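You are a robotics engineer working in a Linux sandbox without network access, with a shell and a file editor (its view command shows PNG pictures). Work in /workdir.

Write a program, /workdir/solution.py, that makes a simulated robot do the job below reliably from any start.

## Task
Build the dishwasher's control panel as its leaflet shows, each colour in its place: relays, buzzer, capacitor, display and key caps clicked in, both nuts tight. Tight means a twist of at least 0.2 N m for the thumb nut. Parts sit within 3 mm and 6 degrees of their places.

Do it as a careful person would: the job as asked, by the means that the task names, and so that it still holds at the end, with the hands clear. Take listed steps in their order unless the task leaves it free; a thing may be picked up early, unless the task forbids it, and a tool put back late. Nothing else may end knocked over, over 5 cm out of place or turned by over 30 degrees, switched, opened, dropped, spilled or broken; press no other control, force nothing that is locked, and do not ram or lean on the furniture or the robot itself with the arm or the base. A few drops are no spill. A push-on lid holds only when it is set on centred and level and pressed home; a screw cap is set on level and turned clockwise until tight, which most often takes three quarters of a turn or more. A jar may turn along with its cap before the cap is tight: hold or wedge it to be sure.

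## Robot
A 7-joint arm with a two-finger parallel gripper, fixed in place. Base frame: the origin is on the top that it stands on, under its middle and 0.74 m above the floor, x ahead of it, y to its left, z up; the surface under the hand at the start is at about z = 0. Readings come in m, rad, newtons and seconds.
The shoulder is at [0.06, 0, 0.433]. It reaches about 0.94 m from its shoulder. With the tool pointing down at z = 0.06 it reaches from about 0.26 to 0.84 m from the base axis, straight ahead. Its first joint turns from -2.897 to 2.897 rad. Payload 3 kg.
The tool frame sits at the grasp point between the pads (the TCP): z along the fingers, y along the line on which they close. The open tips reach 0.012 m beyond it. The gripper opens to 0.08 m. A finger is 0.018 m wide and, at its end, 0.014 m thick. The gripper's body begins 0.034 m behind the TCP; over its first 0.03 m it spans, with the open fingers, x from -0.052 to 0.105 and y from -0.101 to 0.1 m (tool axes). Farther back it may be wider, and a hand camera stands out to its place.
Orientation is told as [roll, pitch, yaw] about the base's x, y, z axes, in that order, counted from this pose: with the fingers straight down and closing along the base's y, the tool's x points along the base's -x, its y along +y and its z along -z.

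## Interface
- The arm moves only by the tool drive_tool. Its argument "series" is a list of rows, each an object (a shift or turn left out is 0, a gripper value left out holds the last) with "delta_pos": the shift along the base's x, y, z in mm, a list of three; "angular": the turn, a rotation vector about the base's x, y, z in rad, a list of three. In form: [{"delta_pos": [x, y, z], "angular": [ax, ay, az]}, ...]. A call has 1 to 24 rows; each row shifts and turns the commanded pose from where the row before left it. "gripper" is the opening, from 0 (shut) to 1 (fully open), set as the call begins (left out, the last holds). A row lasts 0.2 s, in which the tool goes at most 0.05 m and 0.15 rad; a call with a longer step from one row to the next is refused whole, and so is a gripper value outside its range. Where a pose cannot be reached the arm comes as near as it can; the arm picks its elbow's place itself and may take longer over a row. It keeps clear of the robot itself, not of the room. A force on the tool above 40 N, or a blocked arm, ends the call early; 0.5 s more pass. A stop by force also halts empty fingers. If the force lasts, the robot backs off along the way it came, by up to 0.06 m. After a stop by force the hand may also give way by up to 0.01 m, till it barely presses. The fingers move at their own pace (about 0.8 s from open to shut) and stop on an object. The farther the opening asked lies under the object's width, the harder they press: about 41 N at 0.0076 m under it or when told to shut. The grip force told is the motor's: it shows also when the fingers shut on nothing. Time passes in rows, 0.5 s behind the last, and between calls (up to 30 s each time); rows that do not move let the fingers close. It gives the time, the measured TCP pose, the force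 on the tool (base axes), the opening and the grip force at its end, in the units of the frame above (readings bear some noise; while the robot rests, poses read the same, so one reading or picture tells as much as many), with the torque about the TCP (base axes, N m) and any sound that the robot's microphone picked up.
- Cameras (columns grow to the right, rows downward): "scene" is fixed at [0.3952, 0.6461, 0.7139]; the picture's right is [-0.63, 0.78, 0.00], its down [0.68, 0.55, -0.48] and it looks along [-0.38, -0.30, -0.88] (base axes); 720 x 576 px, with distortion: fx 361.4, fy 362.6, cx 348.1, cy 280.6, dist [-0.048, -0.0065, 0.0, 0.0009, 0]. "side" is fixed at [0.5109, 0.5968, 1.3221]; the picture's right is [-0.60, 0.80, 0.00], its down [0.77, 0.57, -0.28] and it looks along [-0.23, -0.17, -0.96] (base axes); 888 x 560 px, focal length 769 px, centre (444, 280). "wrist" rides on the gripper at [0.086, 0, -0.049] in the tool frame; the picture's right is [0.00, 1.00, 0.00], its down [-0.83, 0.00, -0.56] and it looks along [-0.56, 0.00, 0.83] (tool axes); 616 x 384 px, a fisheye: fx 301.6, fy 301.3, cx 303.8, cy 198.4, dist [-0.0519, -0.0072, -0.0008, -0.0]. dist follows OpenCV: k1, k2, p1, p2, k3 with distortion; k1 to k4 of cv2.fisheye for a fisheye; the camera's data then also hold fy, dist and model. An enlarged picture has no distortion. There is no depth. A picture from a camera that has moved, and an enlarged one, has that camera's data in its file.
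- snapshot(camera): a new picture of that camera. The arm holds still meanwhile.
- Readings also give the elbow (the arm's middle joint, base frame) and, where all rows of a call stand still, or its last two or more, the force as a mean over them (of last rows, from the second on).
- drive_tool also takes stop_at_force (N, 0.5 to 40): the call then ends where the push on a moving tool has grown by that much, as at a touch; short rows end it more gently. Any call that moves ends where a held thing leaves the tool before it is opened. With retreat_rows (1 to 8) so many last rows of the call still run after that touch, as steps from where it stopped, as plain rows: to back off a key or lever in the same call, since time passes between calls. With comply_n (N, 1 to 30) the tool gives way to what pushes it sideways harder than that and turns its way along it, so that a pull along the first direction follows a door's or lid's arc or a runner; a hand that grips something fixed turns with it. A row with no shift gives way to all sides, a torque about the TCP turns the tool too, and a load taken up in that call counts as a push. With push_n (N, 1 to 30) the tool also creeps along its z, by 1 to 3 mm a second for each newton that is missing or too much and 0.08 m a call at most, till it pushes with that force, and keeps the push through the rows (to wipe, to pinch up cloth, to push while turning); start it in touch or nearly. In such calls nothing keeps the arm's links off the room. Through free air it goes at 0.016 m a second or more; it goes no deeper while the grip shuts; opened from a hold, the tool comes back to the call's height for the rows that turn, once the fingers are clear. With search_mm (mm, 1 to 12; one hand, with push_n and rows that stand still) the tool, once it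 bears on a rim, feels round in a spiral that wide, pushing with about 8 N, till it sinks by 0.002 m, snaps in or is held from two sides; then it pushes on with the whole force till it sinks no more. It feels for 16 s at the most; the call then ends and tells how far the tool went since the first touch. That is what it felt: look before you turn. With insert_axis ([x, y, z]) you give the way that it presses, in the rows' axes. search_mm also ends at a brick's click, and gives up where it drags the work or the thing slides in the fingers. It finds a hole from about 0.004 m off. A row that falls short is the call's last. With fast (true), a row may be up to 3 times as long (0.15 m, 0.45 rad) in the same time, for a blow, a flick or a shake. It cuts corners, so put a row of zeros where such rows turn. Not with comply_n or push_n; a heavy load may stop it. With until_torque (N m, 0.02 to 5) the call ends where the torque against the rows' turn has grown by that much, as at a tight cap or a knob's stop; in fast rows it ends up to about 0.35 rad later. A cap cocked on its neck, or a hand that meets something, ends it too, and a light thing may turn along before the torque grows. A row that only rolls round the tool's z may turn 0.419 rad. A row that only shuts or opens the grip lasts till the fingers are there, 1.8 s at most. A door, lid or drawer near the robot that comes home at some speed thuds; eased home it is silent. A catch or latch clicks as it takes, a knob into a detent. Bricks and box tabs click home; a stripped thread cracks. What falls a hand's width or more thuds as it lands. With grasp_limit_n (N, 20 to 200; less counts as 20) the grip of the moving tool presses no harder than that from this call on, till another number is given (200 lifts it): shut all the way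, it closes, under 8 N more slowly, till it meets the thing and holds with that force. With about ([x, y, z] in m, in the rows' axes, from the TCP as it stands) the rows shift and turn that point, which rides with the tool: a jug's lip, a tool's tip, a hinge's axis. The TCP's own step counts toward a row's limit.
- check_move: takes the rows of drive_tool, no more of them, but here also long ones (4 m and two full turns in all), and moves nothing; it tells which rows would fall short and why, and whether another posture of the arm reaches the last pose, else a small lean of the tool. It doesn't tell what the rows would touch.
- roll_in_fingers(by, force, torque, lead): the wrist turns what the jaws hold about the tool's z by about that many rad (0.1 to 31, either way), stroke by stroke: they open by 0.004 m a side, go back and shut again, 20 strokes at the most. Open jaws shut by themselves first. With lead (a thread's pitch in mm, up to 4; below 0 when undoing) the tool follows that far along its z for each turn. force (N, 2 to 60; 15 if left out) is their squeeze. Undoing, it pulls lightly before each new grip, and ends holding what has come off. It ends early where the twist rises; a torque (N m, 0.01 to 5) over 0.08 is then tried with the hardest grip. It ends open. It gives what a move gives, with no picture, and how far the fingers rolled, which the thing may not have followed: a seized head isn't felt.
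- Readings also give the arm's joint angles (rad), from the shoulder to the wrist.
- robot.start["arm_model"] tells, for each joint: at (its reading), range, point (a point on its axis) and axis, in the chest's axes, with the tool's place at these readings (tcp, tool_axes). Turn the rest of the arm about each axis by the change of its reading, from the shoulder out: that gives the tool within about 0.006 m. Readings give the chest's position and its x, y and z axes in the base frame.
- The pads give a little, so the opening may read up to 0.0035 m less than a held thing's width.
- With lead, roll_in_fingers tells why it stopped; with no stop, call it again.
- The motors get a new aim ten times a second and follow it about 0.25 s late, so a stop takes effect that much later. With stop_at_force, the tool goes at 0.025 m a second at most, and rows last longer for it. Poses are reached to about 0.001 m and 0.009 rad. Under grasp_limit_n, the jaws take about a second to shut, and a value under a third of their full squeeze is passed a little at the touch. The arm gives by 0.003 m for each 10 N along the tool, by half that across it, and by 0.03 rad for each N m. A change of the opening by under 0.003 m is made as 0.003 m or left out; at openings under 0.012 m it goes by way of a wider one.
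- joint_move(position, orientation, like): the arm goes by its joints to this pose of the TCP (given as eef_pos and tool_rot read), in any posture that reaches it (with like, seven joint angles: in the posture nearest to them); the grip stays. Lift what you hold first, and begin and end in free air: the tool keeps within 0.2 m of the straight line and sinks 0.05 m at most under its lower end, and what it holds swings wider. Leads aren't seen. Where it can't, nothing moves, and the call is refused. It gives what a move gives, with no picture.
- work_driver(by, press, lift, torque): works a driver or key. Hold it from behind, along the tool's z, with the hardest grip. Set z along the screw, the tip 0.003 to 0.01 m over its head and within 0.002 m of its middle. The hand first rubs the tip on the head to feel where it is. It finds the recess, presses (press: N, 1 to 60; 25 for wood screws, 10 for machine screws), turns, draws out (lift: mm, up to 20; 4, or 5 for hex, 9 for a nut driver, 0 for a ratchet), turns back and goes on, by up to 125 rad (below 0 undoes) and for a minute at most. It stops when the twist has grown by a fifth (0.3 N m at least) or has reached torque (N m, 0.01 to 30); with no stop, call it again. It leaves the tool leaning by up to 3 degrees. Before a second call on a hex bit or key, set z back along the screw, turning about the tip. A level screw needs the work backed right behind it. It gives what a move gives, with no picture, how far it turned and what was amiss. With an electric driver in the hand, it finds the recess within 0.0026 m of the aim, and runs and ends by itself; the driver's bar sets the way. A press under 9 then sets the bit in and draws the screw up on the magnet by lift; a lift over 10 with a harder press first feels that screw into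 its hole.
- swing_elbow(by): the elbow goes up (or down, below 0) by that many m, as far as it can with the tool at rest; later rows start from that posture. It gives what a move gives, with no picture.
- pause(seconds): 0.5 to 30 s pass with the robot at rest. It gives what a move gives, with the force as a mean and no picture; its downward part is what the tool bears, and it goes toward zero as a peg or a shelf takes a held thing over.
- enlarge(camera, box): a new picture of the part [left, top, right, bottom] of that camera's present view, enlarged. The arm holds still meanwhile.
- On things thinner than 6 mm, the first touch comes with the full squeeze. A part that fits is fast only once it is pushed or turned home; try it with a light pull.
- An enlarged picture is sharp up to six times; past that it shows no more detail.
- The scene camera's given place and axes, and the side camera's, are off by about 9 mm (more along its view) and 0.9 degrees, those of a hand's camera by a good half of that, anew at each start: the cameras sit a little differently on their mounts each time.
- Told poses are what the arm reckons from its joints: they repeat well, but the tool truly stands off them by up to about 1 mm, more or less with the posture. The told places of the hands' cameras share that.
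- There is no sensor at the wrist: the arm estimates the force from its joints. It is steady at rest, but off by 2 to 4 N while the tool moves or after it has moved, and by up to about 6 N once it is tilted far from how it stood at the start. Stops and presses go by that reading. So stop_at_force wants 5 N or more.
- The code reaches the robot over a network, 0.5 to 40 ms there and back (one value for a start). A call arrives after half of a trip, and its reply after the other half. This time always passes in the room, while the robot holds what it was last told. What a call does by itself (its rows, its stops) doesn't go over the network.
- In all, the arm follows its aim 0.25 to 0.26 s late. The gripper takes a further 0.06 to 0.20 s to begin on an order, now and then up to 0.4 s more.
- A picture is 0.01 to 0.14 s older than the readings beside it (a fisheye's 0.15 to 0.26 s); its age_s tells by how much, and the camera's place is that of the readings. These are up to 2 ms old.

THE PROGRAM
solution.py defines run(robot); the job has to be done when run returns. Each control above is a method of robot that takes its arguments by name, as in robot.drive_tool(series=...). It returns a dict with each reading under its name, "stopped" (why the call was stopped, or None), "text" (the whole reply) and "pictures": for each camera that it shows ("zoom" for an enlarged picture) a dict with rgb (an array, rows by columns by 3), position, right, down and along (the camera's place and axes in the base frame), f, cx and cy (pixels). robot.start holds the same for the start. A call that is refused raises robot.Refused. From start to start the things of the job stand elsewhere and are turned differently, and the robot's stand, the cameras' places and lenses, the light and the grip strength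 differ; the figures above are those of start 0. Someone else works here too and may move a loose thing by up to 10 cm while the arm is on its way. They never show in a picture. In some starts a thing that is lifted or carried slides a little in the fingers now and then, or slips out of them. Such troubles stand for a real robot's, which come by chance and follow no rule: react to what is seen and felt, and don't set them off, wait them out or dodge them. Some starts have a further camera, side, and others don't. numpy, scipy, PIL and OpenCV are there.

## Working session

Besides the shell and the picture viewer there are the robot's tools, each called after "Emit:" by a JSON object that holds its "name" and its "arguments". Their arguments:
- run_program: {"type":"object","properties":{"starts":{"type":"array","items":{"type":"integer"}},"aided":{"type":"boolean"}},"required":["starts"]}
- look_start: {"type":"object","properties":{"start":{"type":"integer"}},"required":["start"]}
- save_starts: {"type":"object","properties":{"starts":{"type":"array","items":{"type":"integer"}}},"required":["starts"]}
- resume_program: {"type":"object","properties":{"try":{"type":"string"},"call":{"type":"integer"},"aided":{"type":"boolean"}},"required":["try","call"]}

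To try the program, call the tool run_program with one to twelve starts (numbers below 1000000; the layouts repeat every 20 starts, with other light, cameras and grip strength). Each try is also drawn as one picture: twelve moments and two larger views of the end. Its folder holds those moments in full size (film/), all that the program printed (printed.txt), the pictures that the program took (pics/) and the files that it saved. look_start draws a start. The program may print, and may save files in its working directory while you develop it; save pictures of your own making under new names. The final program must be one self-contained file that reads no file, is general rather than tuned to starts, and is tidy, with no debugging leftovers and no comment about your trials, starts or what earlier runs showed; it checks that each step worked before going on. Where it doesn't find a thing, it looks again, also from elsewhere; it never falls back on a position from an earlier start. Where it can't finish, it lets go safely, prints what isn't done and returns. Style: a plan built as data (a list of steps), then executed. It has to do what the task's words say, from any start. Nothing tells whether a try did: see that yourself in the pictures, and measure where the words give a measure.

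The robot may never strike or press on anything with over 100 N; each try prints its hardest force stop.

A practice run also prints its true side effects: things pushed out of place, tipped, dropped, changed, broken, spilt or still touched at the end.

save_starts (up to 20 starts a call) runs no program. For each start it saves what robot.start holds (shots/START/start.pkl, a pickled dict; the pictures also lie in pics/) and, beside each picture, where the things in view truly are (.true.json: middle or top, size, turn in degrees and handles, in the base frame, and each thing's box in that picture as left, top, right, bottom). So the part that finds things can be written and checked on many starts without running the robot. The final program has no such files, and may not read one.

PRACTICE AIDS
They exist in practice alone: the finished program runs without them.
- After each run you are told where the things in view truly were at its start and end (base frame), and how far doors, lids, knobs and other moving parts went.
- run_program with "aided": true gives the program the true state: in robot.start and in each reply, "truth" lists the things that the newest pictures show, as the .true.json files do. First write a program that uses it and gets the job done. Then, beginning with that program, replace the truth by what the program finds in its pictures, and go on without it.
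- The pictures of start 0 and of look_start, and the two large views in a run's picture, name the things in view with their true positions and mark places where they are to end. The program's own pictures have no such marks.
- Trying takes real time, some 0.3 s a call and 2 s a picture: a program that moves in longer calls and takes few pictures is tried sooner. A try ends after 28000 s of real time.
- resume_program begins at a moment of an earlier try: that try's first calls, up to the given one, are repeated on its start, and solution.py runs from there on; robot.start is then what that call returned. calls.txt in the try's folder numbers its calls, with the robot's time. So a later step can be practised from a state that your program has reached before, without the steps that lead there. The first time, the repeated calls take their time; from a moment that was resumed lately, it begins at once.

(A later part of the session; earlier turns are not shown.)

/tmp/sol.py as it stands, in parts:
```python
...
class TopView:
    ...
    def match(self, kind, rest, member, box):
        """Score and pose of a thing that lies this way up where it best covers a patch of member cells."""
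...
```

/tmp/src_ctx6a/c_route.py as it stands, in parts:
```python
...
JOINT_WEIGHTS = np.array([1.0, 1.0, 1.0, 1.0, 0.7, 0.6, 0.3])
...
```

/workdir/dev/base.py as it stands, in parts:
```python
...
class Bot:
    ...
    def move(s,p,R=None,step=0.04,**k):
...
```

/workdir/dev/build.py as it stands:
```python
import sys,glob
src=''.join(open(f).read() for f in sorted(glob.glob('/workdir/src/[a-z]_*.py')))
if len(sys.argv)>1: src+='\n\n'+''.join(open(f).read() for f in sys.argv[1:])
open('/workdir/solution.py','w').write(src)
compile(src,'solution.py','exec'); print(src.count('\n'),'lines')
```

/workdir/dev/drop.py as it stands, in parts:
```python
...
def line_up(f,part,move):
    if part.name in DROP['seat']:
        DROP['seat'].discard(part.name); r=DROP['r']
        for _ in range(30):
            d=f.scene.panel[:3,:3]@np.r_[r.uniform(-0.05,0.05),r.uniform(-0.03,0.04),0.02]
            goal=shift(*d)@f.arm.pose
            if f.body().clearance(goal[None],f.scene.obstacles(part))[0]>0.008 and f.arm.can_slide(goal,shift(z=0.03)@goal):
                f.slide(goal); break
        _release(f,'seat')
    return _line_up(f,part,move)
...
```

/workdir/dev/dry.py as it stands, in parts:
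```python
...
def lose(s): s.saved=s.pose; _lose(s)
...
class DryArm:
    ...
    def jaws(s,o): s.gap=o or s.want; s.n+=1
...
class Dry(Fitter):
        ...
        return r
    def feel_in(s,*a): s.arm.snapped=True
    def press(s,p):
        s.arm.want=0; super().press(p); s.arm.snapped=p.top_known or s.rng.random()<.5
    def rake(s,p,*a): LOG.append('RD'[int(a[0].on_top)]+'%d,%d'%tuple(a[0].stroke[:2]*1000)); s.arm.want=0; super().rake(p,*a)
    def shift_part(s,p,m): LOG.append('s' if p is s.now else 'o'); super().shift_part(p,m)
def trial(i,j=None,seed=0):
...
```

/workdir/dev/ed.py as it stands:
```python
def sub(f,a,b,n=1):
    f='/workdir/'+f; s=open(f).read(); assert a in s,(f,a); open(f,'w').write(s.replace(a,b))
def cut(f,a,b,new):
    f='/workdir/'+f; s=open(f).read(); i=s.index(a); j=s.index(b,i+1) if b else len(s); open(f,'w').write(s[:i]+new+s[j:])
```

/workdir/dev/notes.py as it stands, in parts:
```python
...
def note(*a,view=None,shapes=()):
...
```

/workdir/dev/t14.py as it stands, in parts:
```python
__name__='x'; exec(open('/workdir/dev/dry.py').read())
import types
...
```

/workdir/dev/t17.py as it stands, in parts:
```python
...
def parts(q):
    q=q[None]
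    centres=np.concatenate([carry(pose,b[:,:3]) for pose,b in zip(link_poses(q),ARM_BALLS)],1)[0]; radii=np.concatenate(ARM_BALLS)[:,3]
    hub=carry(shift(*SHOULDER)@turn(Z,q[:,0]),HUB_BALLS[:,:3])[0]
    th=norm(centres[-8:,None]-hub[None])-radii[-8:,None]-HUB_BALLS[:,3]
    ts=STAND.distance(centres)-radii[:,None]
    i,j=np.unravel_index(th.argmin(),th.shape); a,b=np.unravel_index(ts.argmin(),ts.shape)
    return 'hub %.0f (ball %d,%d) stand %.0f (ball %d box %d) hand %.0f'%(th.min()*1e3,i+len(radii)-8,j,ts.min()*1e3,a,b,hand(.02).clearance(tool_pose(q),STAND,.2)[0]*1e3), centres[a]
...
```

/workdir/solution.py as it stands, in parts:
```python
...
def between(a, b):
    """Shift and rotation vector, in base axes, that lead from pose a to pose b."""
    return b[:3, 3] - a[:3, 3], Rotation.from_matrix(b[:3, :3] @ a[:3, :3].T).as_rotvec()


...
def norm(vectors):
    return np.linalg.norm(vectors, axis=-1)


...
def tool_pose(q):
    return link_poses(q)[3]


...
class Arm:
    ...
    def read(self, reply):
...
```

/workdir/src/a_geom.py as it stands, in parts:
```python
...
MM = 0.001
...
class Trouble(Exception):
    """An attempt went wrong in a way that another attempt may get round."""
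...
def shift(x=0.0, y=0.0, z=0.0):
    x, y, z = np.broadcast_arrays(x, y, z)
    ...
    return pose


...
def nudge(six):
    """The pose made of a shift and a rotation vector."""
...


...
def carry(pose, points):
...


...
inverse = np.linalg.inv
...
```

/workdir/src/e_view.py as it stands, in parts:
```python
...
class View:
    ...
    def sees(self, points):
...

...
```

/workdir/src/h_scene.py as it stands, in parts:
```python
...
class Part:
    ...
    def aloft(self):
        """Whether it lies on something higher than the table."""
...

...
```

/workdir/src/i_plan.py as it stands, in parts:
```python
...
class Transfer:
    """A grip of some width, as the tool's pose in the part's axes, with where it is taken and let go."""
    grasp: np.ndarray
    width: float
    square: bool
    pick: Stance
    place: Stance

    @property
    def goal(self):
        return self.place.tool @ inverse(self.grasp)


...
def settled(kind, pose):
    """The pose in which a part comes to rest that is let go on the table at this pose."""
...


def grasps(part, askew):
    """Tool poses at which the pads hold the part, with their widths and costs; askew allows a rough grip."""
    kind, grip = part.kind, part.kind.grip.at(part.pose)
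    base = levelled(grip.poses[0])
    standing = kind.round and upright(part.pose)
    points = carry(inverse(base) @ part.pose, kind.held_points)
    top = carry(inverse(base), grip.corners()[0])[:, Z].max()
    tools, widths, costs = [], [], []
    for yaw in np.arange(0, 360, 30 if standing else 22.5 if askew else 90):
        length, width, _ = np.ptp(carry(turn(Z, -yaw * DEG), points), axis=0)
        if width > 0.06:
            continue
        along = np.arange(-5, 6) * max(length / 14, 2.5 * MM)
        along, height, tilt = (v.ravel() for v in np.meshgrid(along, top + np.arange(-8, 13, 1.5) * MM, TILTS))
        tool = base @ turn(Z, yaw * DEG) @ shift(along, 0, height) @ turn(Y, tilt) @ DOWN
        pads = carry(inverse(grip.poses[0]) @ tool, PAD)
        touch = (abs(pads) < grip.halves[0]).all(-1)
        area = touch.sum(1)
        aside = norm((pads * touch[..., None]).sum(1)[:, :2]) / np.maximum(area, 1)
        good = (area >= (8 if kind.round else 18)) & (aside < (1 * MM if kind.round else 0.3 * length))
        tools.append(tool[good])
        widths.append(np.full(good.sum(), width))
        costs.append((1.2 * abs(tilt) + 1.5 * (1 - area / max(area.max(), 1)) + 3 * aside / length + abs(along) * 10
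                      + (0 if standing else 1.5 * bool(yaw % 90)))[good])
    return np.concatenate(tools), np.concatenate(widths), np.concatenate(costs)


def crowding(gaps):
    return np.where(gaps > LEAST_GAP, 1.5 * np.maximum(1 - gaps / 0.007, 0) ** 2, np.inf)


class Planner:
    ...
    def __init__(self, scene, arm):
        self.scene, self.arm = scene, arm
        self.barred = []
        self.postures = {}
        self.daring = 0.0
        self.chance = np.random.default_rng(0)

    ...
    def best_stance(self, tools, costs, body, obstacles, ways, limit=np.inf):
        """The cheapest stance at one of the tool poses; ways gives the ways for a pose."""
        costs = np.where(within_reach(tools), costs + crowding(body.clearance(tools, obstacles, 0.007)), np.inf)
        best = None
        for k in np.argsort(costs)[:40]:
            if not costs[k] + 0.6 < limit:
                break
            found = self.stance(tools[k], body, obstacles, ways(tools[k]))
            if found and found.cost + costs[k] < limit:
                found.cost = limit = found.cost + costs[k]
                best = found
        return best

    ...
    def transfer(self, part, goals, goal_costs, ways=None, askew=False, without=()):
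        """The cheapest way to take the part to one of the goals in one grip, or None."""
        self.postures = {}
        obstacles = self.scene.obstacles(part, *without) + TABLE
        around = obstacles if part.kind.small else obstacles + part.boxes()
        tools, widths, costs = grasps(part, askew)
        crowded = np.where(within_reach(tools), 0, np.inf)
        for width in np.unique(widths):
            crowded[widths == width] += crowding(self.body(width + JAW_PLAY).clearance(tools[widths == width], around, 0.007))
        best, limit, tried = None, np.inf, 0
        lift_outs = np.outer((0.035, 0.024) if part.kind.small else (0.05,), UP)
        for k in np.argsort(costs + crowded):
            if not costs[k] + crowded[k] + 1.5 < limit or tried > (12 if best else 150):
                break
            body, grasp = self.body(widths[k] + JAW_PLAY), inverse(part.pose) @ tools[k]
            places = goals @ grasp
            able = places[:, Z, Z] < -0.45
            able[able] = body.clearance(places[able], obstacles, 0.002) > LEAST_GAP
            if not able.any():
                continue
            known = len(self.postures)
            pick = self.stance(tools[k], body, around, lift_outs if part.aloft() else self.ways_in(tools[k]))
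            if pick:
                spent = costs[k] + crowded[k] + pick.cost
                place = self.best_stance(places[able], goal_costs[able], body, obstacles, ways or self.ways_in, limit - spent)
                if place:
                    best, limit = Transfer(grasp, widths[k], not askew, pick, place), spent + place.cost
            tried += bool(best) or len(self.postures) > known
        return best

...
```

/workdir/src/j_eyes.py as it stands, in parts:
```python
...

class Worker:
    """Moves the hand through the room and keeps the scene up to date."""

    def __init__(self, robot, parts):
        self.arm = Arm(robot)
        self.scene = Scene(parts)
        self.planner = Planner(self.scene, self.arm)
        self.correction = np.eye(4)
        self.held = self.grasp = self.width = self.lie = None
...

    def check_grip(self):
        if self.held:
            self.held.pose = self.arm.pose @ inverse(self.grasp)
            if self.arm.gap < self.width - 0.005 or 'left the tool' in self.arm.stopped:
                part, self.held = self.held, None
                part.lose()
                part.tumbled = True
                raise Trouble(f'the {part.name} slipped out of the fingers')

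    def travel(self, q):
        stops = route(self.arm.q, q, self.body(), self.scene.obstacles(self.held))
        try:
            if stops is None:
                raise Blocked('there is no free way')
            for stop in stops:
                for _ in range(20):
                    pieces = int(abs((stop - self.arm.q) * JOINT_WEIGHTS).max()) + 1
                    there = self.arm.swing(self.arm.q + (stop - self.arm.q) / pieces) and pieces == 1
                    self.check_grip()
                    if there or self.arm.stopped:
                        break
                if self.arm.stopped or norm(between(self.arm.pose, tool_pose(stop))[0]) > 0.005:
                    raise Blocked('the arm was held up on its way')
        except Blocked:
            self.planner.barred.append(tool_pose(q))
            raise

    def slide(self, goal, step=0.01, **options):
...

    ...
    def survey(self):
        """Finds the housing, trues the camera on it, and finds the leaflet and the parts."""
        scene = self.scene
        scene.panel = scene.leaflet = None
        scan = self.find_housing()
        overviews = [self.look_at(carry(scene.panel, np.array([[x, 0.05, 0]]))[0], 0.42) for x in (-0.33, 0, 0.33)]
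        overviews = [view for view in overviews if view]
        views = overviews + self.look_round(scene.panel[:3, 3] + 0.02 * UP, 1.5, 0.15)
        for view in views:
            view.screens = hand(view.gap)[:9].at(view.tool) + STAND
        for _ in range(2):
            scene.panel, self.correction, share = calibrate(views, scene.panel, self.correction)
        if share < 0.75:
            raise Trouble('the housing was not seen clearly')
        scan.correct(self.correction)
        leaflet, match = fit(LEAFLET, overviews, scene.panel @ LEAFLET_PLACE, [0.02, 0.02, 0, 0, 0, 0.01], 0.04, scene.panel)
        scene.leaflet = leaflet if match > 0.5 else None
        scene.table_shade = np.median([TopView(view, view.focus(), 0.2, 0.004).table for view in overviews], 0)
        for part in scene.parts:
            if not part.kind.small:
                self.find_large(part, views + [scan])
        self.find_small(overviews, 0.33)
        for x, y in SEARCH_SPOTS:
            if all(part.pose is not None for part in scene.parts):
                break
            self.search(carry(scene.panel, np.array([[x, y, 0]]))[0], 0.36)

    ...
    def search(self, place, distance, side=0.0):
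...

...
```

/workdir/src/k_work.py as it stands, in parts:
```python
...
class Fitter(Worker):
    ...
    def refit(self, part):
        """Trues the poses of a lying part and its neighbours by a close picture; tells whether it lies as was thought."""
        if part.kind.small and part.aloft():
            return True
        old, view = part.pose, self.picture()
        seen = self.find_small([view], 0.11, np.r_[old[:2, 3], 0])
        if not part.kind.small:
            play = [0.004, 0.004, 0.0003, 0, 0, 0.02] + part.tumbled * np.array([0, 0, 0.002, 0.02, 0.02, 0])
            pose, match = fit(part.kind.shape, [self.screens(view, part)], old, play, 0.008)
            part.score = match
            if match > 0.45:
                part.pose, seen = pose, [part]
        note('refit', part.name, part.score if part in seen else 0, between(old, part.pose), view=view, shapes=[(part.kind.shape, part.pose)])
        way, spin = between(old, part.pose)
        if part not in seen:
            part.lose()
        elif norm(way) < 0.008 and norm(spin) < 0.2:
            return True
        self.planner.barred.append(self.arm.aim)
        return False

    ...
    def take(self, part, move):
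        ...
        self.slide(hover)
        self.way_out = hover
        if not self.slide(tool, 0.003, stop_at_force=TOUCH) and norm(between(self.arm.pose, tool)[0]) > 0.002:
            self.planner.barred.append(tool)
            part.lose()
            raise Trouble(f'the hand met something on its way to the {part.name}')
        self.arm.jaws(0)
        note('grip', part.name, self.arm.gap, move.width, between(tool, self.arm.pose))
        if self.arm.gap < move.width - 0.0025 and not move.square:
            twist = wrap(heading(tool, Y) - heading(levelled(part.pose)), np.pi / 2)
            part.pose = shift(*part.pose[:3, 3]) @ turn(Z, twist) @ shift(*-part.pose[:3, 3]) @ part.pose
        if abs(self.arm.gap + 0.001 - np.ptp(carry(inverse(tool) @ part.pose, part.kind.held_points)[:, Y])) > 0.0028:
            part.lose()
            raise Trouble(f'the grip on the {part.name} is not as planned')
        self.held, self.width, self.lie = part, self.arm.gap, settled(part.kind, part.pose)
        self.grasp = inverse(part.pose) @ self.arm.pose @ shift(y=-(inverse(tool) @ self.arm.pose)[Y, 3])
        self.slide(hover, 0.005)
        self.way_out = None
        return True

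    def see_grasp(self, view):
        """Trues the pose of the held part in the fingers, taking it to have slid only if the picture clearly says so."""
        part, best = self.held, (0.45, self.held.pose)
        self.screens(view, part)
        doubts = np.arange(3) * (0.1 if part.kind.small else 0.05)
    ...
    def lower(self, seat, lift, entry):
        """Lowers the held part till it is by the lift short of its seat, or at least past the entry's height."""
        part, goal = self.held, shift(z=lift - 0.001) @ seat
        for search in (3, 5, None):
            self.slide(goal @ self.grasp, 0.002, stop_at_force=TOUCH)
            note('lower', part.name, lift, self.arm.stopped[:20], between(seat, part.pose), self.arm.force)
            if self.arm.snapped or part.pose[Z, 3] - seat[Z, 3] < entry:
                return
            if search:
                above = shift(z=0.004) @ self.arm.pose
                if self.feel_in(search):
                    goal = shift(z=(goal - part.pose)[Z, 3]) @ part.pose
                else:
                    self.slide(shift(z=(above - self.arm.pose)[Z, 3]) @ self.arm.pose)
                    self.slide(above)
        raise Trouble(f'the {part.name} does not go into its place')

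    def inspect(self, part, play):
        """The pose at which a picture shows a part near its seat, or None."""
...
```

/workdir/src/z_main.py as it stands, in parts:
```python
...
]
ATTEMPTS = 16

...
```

```bash
cd /workdir && export OMP_NUM_THREADS=1 OPENBLAS_NUM_THREADS=1 && cat > /tmp/a.py <<'E'
exec(open('/workdir/solution.py').read())
import pickle,ast,glob
np.set_printoptions(precision=2,suppress=True,linewidth=200)
rows=[]
for r in sorted(glob.glob('runs/032_start*[0-9]')):
    M={m[0]:m for m in map(ast.literal_eval,open(r+'/moves.txt'))}
    C=[l.split() for l in open(r+'/calls.txt') if l.split()[0].isdigit()]; T={int(l[0]):float(l[1]) for l in C}; K={int(l[0]):l[3:] for l in C}
    off=sum(K[c][0]!=m[1] for c,m in M.items() if c in K)
    print(r,len(C),max(M),off,[l for l in C if len(l)>4][:2])
    for c,m in M.items():
        if m[1]=='joint_move' and c-1 in M and K[c][0]=='joint_move' and (off==0 or c<100):
            q0,q1=np.array(m[2]),np.array(m[3]); d=abs(q1-q0); a,b=tool_pose(q0),tool_pose(q1); w,s=between(a,b)
            P=tool_pose(np.linspace(q0,q1,30)); p=P[:,:3,3]; u=w/(norm(w)+1e-9); dev=norm(np.cross(p-p[0],u)).max()
            rows.append((T[c]-T[c-1],d.max(),d.argmax(),norm(w),norm(s),m[5]*100,dev*100,100*(p[:,2].min()-min(p[0,2],p[-1,2])),p[0,2]*100,p[-1,2]*100,np.degrees(np.arccos(-P[:,2,2]).max()),int(r[-2:]),c))
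R=np.array(rows); ex=R[:,0]-(.8+1.34*R[:,1]); print(len(R),np.percentile(ex,[5,50,90,97]))
print('ex dur dq j way spin gap dev sink z0 z1 tilt')
for k in np.argsort(-ex)[:30]: print('%.1f'%ex[k],R[k])
E
python3 /tmp/a.py; grep -h REFUSED runs/032*/log.txt | wc -l
```

```text
runs/032_start43 1679 1677 0 []
runs/032_start45 1731 1729 0 []
runs/032_start47 1078 1076 0 []
runs/032_start51 919 917 0 []
runs/032_start52 877 875 0 []
runs/032_start54 981 979 0 []
runs/032_start55 1240 1238 0 []
runs/032_start56 936 934 0 []
2040 [-0.14 -0.02  0.21  0.55]
ex dur dq j way spin gap dev sink z0 z1 tilt
2.3 [  4.9    1.32   6.     0.23   2.35   1.48   3.75   0.    18.09  10.63  35.17  47.   606.  ]
2.3 [  6.6    2.62   6.     0.33   2.74   1.9    8.1    0.     5.57  14.54  49.54  52.   839.  ]
1.8 [  6.5    2.88   6.     0.1    2.34   1.92   1.68   0.     5.58  14.25  57.26  51.   629.  ]
1.8 [  4.3    1.25   4.     0.26   1.63   2.7    2.76  -0.12  17.62  13.35  22.    47.   115.  ]
1.8 [  4.4    1.34   6.     0.21   2.36   1.46   3.67   0.    18.01  10.23  33.59  52.   657.  ]
1.5 [  6.6    3.19   6.     0.11   1.98   1.91   2.06   0.     5.46  14.47  57.26  55.   970.  ]
1.5 [  5.8    2.61   6.     0.1    3.11   1.6    3.14   0.     5.5   13.58  48.31  54.   697.  ]
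1.2 [   4.2     1.62    6.      0.33    2.17    1.89    3.63    0.      9.     17.04   10.67   55.   1130.  ]
1.2 [   2.5     0.37    2.      0.29    0.74    0.39    2.8    -0.01   26.58   27.22   19.27   43.   1099.  ]
1.2 [   2.5     0.37    2.      0.29    0.73    0.39    2.84   -0.01   26.56   27.24   19.16   43.   1172.  ]
1.2 [  4.     1.51   6.     0.22   2.2    1.56   0.39   0.    16.39  19.94  20.49  52.   274.  ]
1.1 [   4.5     1.91    6.      0.09    2.96    1.52    1.35    0.      8.87   14.56   57.05   47.   1040.  ]
1.1 [  2.2    0.26   1.     0.31   0.74   1.58   2.77   0.     7.57  19.5   35.79  55.   422.  ]
1.0 [  5.5    2.73   6.     0.22   2.73   1.9    1.72   0.     5.82  14.17  57.2   47.   970.  ]
1.0 [ 2.7   0.67  0.    0.31  1.12  2.71  4.15  0.    5.83 15.36 11.02 43.   86.  ]
1.0 [  2.9    0.83   0.     0.24   0.27   0.39   1.82   0.    39.26  36.04  22.13  43.   834.  ]
0.9 [  2.6    0.66   0.     0.11   0.     2.33   0.96   0.    15.93   7.68   1.44  55.   394.  ]
0.9 [  2.4    0.51   0.     0.28   0.52   3.35   2.07   0.     9.36  16.27   0.25  56.   495.  ]
0.9 [   2.7     0.75    0.      0.39    1.25    0.39    6.33    0.     27.17   27.22   18.05   43.   1176.  ]
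0.9 [   2.7     0.75    0.      0.39    1.25    0.39    6.26    0.     27.07   27.26   18.45   43.   1390.  ]
0.9 [  4.     1.72   6.     0.18   2.95   1.52   3.04   0.    14.74  17.59  19.39  47.   579.  ]
0.9 [   2.9     0.92    0.      0.26    0.17    0.39    1.66    0.     36.06   27.18   16.96   43.   1475.  ]
0.9 [  3.3    1.23   6.     0.28   2.5    1.52   2.57  -0.21  14.82  10.6   20.2   47.   701.  ]
0.8 [  2.6    0.73   0.     0.39   1.25   0.39   6.29   0.    27.02  27.28  18.24  43.   827.  ]
0.8 [   3.9     1.7     6.      0.11    2.89    1.54    2.05    0.      8.45   14.25   57.17   55.   1199.  ]
0.8 [  2.3    0.52   0.     0.26   0.53   3.35   1.92   0.    16.27  21.46   0.25  56.   496.  ]
0.8 [  2.1    0.37   2.     0.11   0.     2.62   0.7    0.    18.4   10.27   0.76  47.   453.  ]
0.8 [  2.4    0.61   4.     0.2    0.47   3.61   2.11   0.    13.46  12.37  40.    43.   100.  ]
0.8 [ 2.4   0.61  1.    0.25  0.44  8.    2.44  0.   31.29 18.94 45.57 56.   16.  ]
0.8 [  1.8    0.17   1.     0.07   0.     3.61   0.12   0.    12.37   5.84  40.    43.   101.  ]
120
```

```bash
cd /workdir && python3 - <<'E'
import re,glob
from collections import Counter,defaultdict
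S=defaultdict(Counter)
for r in sorted(glob.glob('runs/026*[0-9]')+glob.glob('runs/03[12]*[0-9]')):
    try: L=[l for l in open(r+'/log.txt') if '  grasp' not in l and 'STOP' not in l and ' low ' not in l]
    except: continue
    for i,l in enumerate(L[:-1]):
        m=re.match(r'c\d+ #(\d+) in hand (.*?) [\d.]+ (.*)',l)
        if not m or 'lower' not in L[i+1]: continue
        j=i+1; ev=''; pos=[]
        while 'lower' in L[j] or 'feel' in L[j]:
            ev+=(('F' if 'sank' in L[j] or 'snap' in L[j] else 'f') if 'feel' in L[j] else 's' if 'stopped' in L[j] else '.')
            if 'lower' in L[j]: pos.append(re.sub(' +',' ',re.search(r'\[[^\]]*\]mm',L[j]).group(0)))
            j+=1
        ev+='!' if 'TROUBLE' in L[j] else ''
        n=m.group(2).split()[-1]; S[n][ev]+=1
        if n=='fascia': print(r[5:],re.sub(' +',' ',m.group(3)),ev,pos[0],pos[-1])
for n in S: print(n,dict(S[n]))
E
```

```text
026_start24 [ 0.1 0.1 -0.4]mm [0.2 0. 0.1]deg . [ 0.1 0.2 -0.3]mm [ 0.1 0.2 -0.3]mm
026_start25 [-0. -0.7 0.1]mm [-0. -0. -0.1]deg s [ 0.7 0.1 -0.7]mm [ 0.7 0.1 -0.7]mm
026_start29 [ 0. -0.8 0.1]mm [-0.1 -0.1 0. ]deg s [-0.3 0.6 0.1]mm [-0.3 0.6 0.1]mm
026_start30 [ 0. -0. -0.]mm [0. 0. 0.]deg s [-0.1 0.2 3.3]mm [-0.1 0.2 3.3]mm
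026_start35 [-0. 0. 0.]mm [ 0. -0. 0.]deg sF. [ 0.3 0.3 15.8]mm [-0.5 2.2 -0.4]mm
026_start36 [-0. -1.7 -0.3]mm [ 0. 0. -0.]deg sF. [-0.2 0.4 8.1]mm [-2.1 0.8 -0. ]mm
026_start37 [-0. -2.1 -0.6]mm [-0.1 0. -0.1]deg s [-0.5 0.2 0.3]mm [-0.5 0.2 0.3]mm
031_start23 [-0. 0.5 0.1]mm [0.1 0. 0. ]deg . [-0.1 -0.1 2.1]mm [-0.1 -0.1 2.1]mm
031_start28 [0.1 0. 0. ]mm [ 0. -0.1 0.1]deg . [ 0.4 -0. 2.1]mm [ 0.4 -0. 2.1]mm
031_start33 [ 0.1 -0.2 0.4]mm [-0. 0.1 -0.1]deg . [ 0.4 -0.6 3.2]mm [ 0.4 -0.6 3.2]mm
031_start38 [-0.1 -0.7 -1. ]mm [-0.1 -0.1 0.1]deg . [ 0.7 -0. 4.2]mm [ 0.7 -0. 4.2]mm
031_start46 [-0.1 -0.5 -0.1]mm [ 0.1 -0. -0.1]deg . [-0. 0.5 -0.3]mm [-0. 0.5 -0.3]mm
032_start43 [0.3 1.1 0.3]mm [ 0.2 -0.1 0.2]deg sfsfs! [ 0.3 -0.5 14.5]mm [ 0.9 0.5 14.9]mm
032_start43 [0. 1.1 0.1]mm [ 0.1 -0.1 0.2]deg sfsfs! [ 0.6 0.3 15.3]mm [ 0.9 1.3 15. ]mm
032_start43 [0.1 0.9 0.3]mm [ 0.2 -0.1 0.1]deg . [-0. -0.6 2.8]mm [-0. -0.6 2.8]mm
032_start45 [-0.1 0.3 -0. ]mm [-0.1 -0. -0. ]deg . [ 1.1 0.7 -0.4]mm [ 1.1 0.7 -0.4]mm
032_start47 [-0. -0.2 0.1]mm [ 0. -0.1 0.1]deg . [ 0.6 0.3 -0.8]mm [ 0.6 0.3 -0.8]mm
032_start51 [ 0.1 0.9 -0. ]mm [ 0. -0.1 0. ]deg . [ 0. -0.3 3. ]mm [ 0. -0.3 3. ]mm
032_start52 [ 0.1 -0.6 0.2]mm [0. 0. 0.]deg s [ 0.2 -0.3 -0.3]mm [ 0.2 -0.3 -0.3]mm
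032_start54 [-0. -0.5 0.2]mm [-0.1 -0.1 0.1]deg s [-0. -0.1 -0.8]mm [-0. -0.1 -0.8]mm
032_start55 [-0. -1.2 -0.1]mm [ 0. -0. -0.]deg . [ 0.2 -0.6 -0.9]mm [ 0.2 -0.6 -0.9]mm
032_start56 [-0.1 -0.1 -0.2]mm [0. 0. 0.1]deg . [ 0.5 0.4 -0.2]mm [ 0.5 0.4 -0.2]mm
board {'.': 19, 'sFsFs!': 1, 's': 1, 'sF.': 1, 'sf.': 1}
relay {'.': 25, 'sF': 7, 'sF.': 7, 'sFsF': 1, 's': 6, '.F': 18, 'sF.F': 1}
buzzer {'.F.': 1, 'sF.': 10, '.': 5, 'sFs': 1, '.F': 4, 'sF.F': 1}
capacitor {'sF.': 3, '.': 9, 'sFs': 1, '.F.F.!': 1, 'sF.Fs!': 2, '.f': 4, '.F': 4}
display {'sFsF': 1, 'sF.': 9, '.F': 1, 'sfsF': 1, 'sF.F': 2, 's': 3, 'sFs': 1, 'sF': 2, 'sf': 1}
fascia {'.': 12, 's': 6, 'sF.': 2, 'sfsfs!': 2}
nut {'s': 15, 'sFs': 24, 'sF.': 1}
cap {'sF.': 64, '.': 60, 'sf.': 11, 'sFsF.': 1, 'sFsfs!': 1, 'sFs': 1, 'sfs': 1, 'sfsfs!': 9, 'sfsF.': 1}
```

```bash
cd /workdir && cat dev/ed.py && PYTHONPATH=dev python3 - <<'E'
from ed import *
sub('i_plan','''    for yaw in np.arange(0, 360, 30 if standing else 22.5 if askew else 90):
''','''    for yaw in np.arange(0, 360, 30 if standing else 90 if not askew else 45 if part.aloft() else 22.5):
''')
sub('i_plan','''    """Tool poses at which the pads hold the part, with their widths and costs; askew allows a rough grip."""
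''','''    """Tool poses at which the pads hold the part, with their widths and costs.

    askew allows a rough grip; in a socket, where the part cannot turn, only one from corner to corner.
    """
''')
sub('i_plan','''def crowding(gaps):''','''def squared(kind, grasp, gap):
    """The grasp after the part has turned flat against the pads, which stand so far apart."""
    axis = np.argmin(abs(np.ptp(kind.held_points, axis=0) - gap - 0.001) - 0.004 * abs(grasp[:3, Y]))
    spin = Rotation.align_vectors([np.copysign(np.eye(3)[axis], grasp[:3, Y])], [grasp[:3, Y]])[0]
    return nudge([0, 0, 0, *spin.as_rotvec()]) @ grasp


def crowding(gaps):''')
sub('i_plan','''    width: float
    square: bool
''','''    width: float
''')
sub('i_plan','Transfer(grasp, widths[k], not askew, pick, place)','Transfer(grasp, widths[k], pick, place)')
sub('i_plan','''        self.barred = []
''','''        self.barred, self.shunned = [], []
''')
sub('i_plan','''        best = None
        for k in np.argsort(costs)[:40]:''','''        for bad in self.shunned:
            costs += 2 * (norm(tools[:, :3, 3] - bad[:3, 3]) < 0.02) * (tools[:, :3, X] @ bad[:3, X] > 0.7)
        best = None
        for k in np.argsort(costs)[:40]:''')
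cut('j_eyes','    def check_grip(self):','    def travel(self, q):','''    def check_grip(self):
        """Keeps track of the held part, which may have turned in the fingers or left them."""
        part, gone = self.held, 'left the tool' in self.arm.stopped
        if not part:
            return
        if not gone and self.arm.gap < self.width - 0.0025:
            stopped = self.arm.stopped
            self.arm.jaws(0)
            self.arm.stopped, self.width, gone = stopped, self.arm.gap, self.arm.gap < EMPTY_GAP
            self.grasp = squared(part.kind, self.grasp, self.arm.gap)
            note('turned in hand', part.name, self.arm.gap)
        part.pose = self.arm.pose @ inverse(self.grasp)
        if gone:
            self.held, part.tumbled = None, True
            part.lose()
            raise Trouble(f'the {part.name} slipped out of the fingers')

''')
sub('j_eyes','''class Worker:''','''EMPTY_GAP = 8 * MM
SEARCH_SPOTS = [(-0.38, 0.15), (-0.38, -0.1), (-0.12, -0.12), (0.12, -0.12), (0.38, -0.05), (0.38, 0.22), (0.12, 0.14),
                (-0.12, 0.14)]


class Worker:''')
s=open('src/j_eyes.py').read(); s=s[:s.rindex('\n\nSEARCH_SPOTS')]; open('src/j_eyes.py','w').write(s)
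sub('j_eyes','''                for _ in range(20):
                    pieces = int(abs((stop - self.arm.q) * JOINT_WEIGHTS).max()) + 1''','''                for _ in range(30):
                    pieces = int(abs((stop - self.arm.q) * JOINT_WEIGHTS ** 0.5).max() / 0.9) + 1''')
sub('k_work','''        if part not in seen:
            part.lose()
        elif norm(way) < 0.008 and norm(spin) < 0.2:
            return True
''','''        if part not in seen and view.sees(carry(old, part.kind.points)).mean() > 0.5 * part.kind.small - 0.1:
            part.lose()
        elif norm(way) < 0.008 and norm(spin) < 0.2:
            return True
''')
cut('k_work','        if self.arm.gap < move.width - 0.0025 and not move.square:','        self.slide(hover, 0.005)','''        grasp = inverse(part.pose) @ self.arm.pose @ shift(y=-(inverse(tool) @ self.arm.pose)[Y, 3])
        if self.arm.gap < move.width - 0.0025 and abs(move.grasp[:3, Y]).max() < 0.97:
            grasp = squared(part.kind, grasp, self.arm.gap)
        if abs(self.arm.gap + 0.001 - np.ptp(part.kind.held_points @ grasp[:3, Y])) > 0.0028:
            part.lose()
            raise Trouble(f'the grip on the {part.name} is not as planned')
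        self.held, self.grasp, self.width = part, grasp, self.arm.gap
        self.lie = settled(part.kind, self.arm.pose @ inverse(grasp))
''')
sub('k_work','''                    self.slide(above)
        raise''','''                    self.slide(above)
                    goal = shift(*self.planner.chance.normal(size=2) * 0.6 * MM) @ goal
        self.planner.shunned.append(self.arm.pose)
        raise''')
sub('z_main','ATTEMPTS = 16','ATTEMPTS = 24')
E
grep -n "sees(carry(old" -B3 -A6 src/k_work.py; tail -5 src/j_eyes.py
```

```text
def sub(f,a,b,n=1):
    f='/workdir/'+f; s=open(f).read(); assert a in s,(f,a); open(f,'w').write(s.replace(a,b))
def cut(f,a,b,new):
    f='/workdir/'+f; s=open(f).read(); i=s.index(a); j=s.index(b,i+1) if b else len(s); open(f,'w').write(s[:i]+new+s[j:])
            raise Trouble(f'the {part.name} was not found')


SEARCH_SPOTS = [(-0.38, 0.15), (-0.38, -0.1), (-0.12, -0.12), (0.12, -0.12), (0.38, -0.05), (0.38, 0.22), (0.12, 0.14),
                (-0.12, 0.14)]Traceback (most recent call last):
  File "<stdin>", line 2, in <module>
  File "/workdir/dev/ed.py", line 2, in sub
    f='/workdir/'+f; s=open(f).read(); assert a in s,(f,a); open(f,'w').write(s.replace(a,b))
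                       ~~~~^^^
FileNotFoundError: [Errno 2] No such file or directory: '/workdir/i_plan'
```

```bash
cd /workdir && cat > dev/ed.py <<'E'
def path(f): return '/workdir/'+(f if '.' in f else 'src/'+f+'.py')
def sub(f,a,b,n=1):
    f=path(f); s=open(f).read(); assert a in s,(f,a); open(f,'w').write(s.replace(a,b))
def cut(f,a,b,new):
    f=path(f); s=open(f).read(); i=s.index(a); j=s.index(b,i+1) if b else len(s); open(f,'w').write(s[:i]+new+s[j:])
E
PYTHONPATH=dev python3 - <<'E'
from ed import *
sub('i_plan','''    for yaw in np.arange(0, 360, 30 if standing else 22.5 if askew else 90):
''','''    for yaw in np.arange(0, 360, 30 if standing else 90 if not askew else 45 if part.aloft() else 22.5):
''')
sub('i_plan','''    """Tool poses at which the pads hold the part, with their widths and costs; askew allows a rough grip."""
''','''    """Tool poses at which the pads hold the part, with their widths and costs.

    askew allows a rough grip; in a socket, where the part cannot turn, only one from corner to corner.
    """
''')
sub('i_plan','''def crowding(gaps):''','''def squared(kind, grasp, gap):
    """The grasp after the part has turned flat against the pads, which stand so far apart."""
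    axis = np.argmin(abs(np.ptp(kind.held_points, axis=0) - gap - 0.001) - 0.004 * abs(grasp[:3, Y]))
    spin = Rotation.align_vectors([np.copysign(np.eye(3)[axis], grasp[:3, Y])], [grasp[:3, Y]])[0]
    return nudge([0, 0, 0, *spin.as_rotvec()]) @ grasp


def crowding(gaps):''')
sub('i_plan','''    width: float
    square: bool
''','''    width: float
''')
sub('i_plan','Transfer(grasp, widths[k], not askew, pick, place)','Transfer(grasp, widths[k], pick, place)')
sub('i_plan','''        self.barred = []
''','''        self.barred, self.shunned = [], []
''')
sub('i_plan','''        best = None
        for k in np.argsort(costs)[:40]:''','''        for bad in self.shunned:
            costs += 2 * (norm(tools[:, :3, 3] - bad[:3, 3]) < 0.02) * (tools[:, :3, X] @ bad[:3, X] > 0.7)
        best = None
        for k in np.argsort(costs)[:40]:''')
cut('j_eyes','    def check_grip(self):','    def travel(self, q):','''    def check_grip(self):
        """Keeps track of the held part, which may have turned in the fingers or left them."""
        part, gone = self.held, 'left the tool' in self.arm.stopped
        if not part:
            return
        if not gone and self.arm.gap < self.width - 0.0025:
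            stopped = self.arm.stopped
            self.arm.jaws(0)
            self.arm.stopped, self.width, gone = stopped, self.arm.gap, self.arm.gap < EMPTY_GAP
            self.grasp = squared(part.kind, self.grasp, self.arm.gap)
            note('turned in hand', part.name, self.arm.gap)
        part.pose = self.arm.pose @ inverse(self.grasp)
        if gone:
            self.held, part.tumbled = None, True
            part.lose()
            raise Trouble(f'the {part.name} slipped out of the fingers')

''')
sub('j_eyes','''class Worker:''','''EMPTY_GAP = 8 * MM
SEARCH_SPOTS = [(-0.38, 0.15), (-0.38, -0.1), (-0.12, -0.12), (0.12, -0.12), (0.38, -0.05), (0.38, 0.22), (0.12, 0.14),
                (-0.12, 0.14)]


class Worker:''')
s=open('src/j_eyes.py').read(); s=s[:s.rindex('\n\nSEARCH_SPOTS')]; open('src/j_eyes.py','w').write(s)
sub('j_eyes','''                for _ in range(20):
                    pieces = int(abs((stop - self.arm.q) * JOINT_WEIGHTS).max()) + 1''','''                for _ in range(30):
                    pieces = int(abs((stop - self.arm.q) * JOINT_WEIGHTS ** 0.5).max() / 0.9) + 1''')
sub('k_work','''        if part not in seen:
            part.lose()
''','''        hidden = part.kind.small and view.sees(carry(old, part.kind.points)).mean() < 0.4
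        if part not in seen and not hidden:
            part.lose()
''')
cut('k_work','        if self.arm.gap < move.width - 0.0025 and not move.square:','        self.slide(hover, 0.005)','''        grasp = inverse(part.pose) @ self.arm.pose @ shift(y=-(inverse(tool) @ self.arm.pose)[Y, 3])
        if self.arm.gap < move.width - 0.0025 and abs(move.grasp[:3, Y]).max() < 0.97:
            grasp = squared(part.kind, grasp, self.arm.gap)
        if abs(self.arm.gap + 0.001 - np.ptp(part.kind.held_points @ grasp[:3, Y])) > 0.0028:
            part.lose()
            raise Trouble(f'the grip on the {part.name} is not as planned')
        self.held, self.grasp, self.width = part, grasp, self.arm.gap
        self.lie = settled(part.kind, self.arm.pose @ inverse(grasp))
''')
sub('k_work','''                    self.slide(above)
        raise''','''                    self.slide(above)
                    goal = shift(*self.planner.chance.normal(size=2) * 0.6 * MM) @ goal
        self.planner.shunned.append(self.arm.pose)
        raise''')
sub('z_main','ATTEMPTS = 16','ATTEMPTS = 24')
sub('dev/dry.py','    def feel_in(s,*a): s.arm.snapped=True','    def feel_in(s,*a): s.arm.snapped=True; return True')
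sub('dev/dry.py','s.arm.snapped=p.top_known or s.rng.random()<.5','s.arm.snapped=p.top_known or s.rng.random()<float(os.environ.get("RIGHT",.5))')
sub('dev/dry.py',"LOG.append('s' if p is s.now else 'o');","LOG.append(('D' if p.aloft() and abs(m.grasp[:3,1]).max()<.97 else 's') if p is s.now else 'o');")
E
tail -3 src/j_eyes.py; python3 dev/build.py; export OMP_NUM_THREADS=1 OPENBLAS_NUM_THREADS=1; (RIGHT=0 timeout 560 python3 dev/dry.py 3 11 1 17 15 5 > /tmp/d1.txt 2>&1 &  RIGHT=0 timeout 560 python3 dev/dry.py 14 7 12 8 13 18 > /tmp/d2.txt 2>&1; wait); cat /tmp/d1.txt /tmp/d2.txt
```

```text
                look(*arguments)
        if part.pose is None:
            raise Trouble(f'the {part.name} was not found')
2059 lines
3 None whiteC:sDss yellowC:sDss 818 30s
11 None redC:ssss whiteC:sDss yellowC:sDss purpleC:ssss 853 36s
1 None whiteC:sDss yellowC:sDss 840 28s
17 None redC:ssss yellowC:ssss purpleC:ssss greenC:s[UN:back_off 4]ss 814 28s
15 None left nut:[UN:screw_on 4] whiteC:sDss yellowC:sDss purpleC:ssDss greenC:sDss 883 37s
5 None circuit board:[UN:back_off 4] capacitor:[R2,41]ss fascia:o[R101,-26] redC:sss[UN:back_off 4] 808 28s
14 None left nut:[UN:screw_on 7] yellowC:ssDss purpleC:ssDss greenC:sDss 882 35s
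7 None capacitor:os purpleC:s[UN:back_off 4]ss greenC:ssss 801 26s
12 None purpleC:ssss 794 25s
8 None capacitor:s[UN:take 6]s whiteC:sDss yellowC:sDss purpleC:ssss 868 39s
13 None whiteC:sDss yellowC:sDss 837 30s
18 None right nut:[UN:screw_on 4] whiteC:sDss yellowC:sDss 871 27s
```

```bash
cd /workdir && python3 dev/build.py dev/notes.py
```

```text
2107 lines
```

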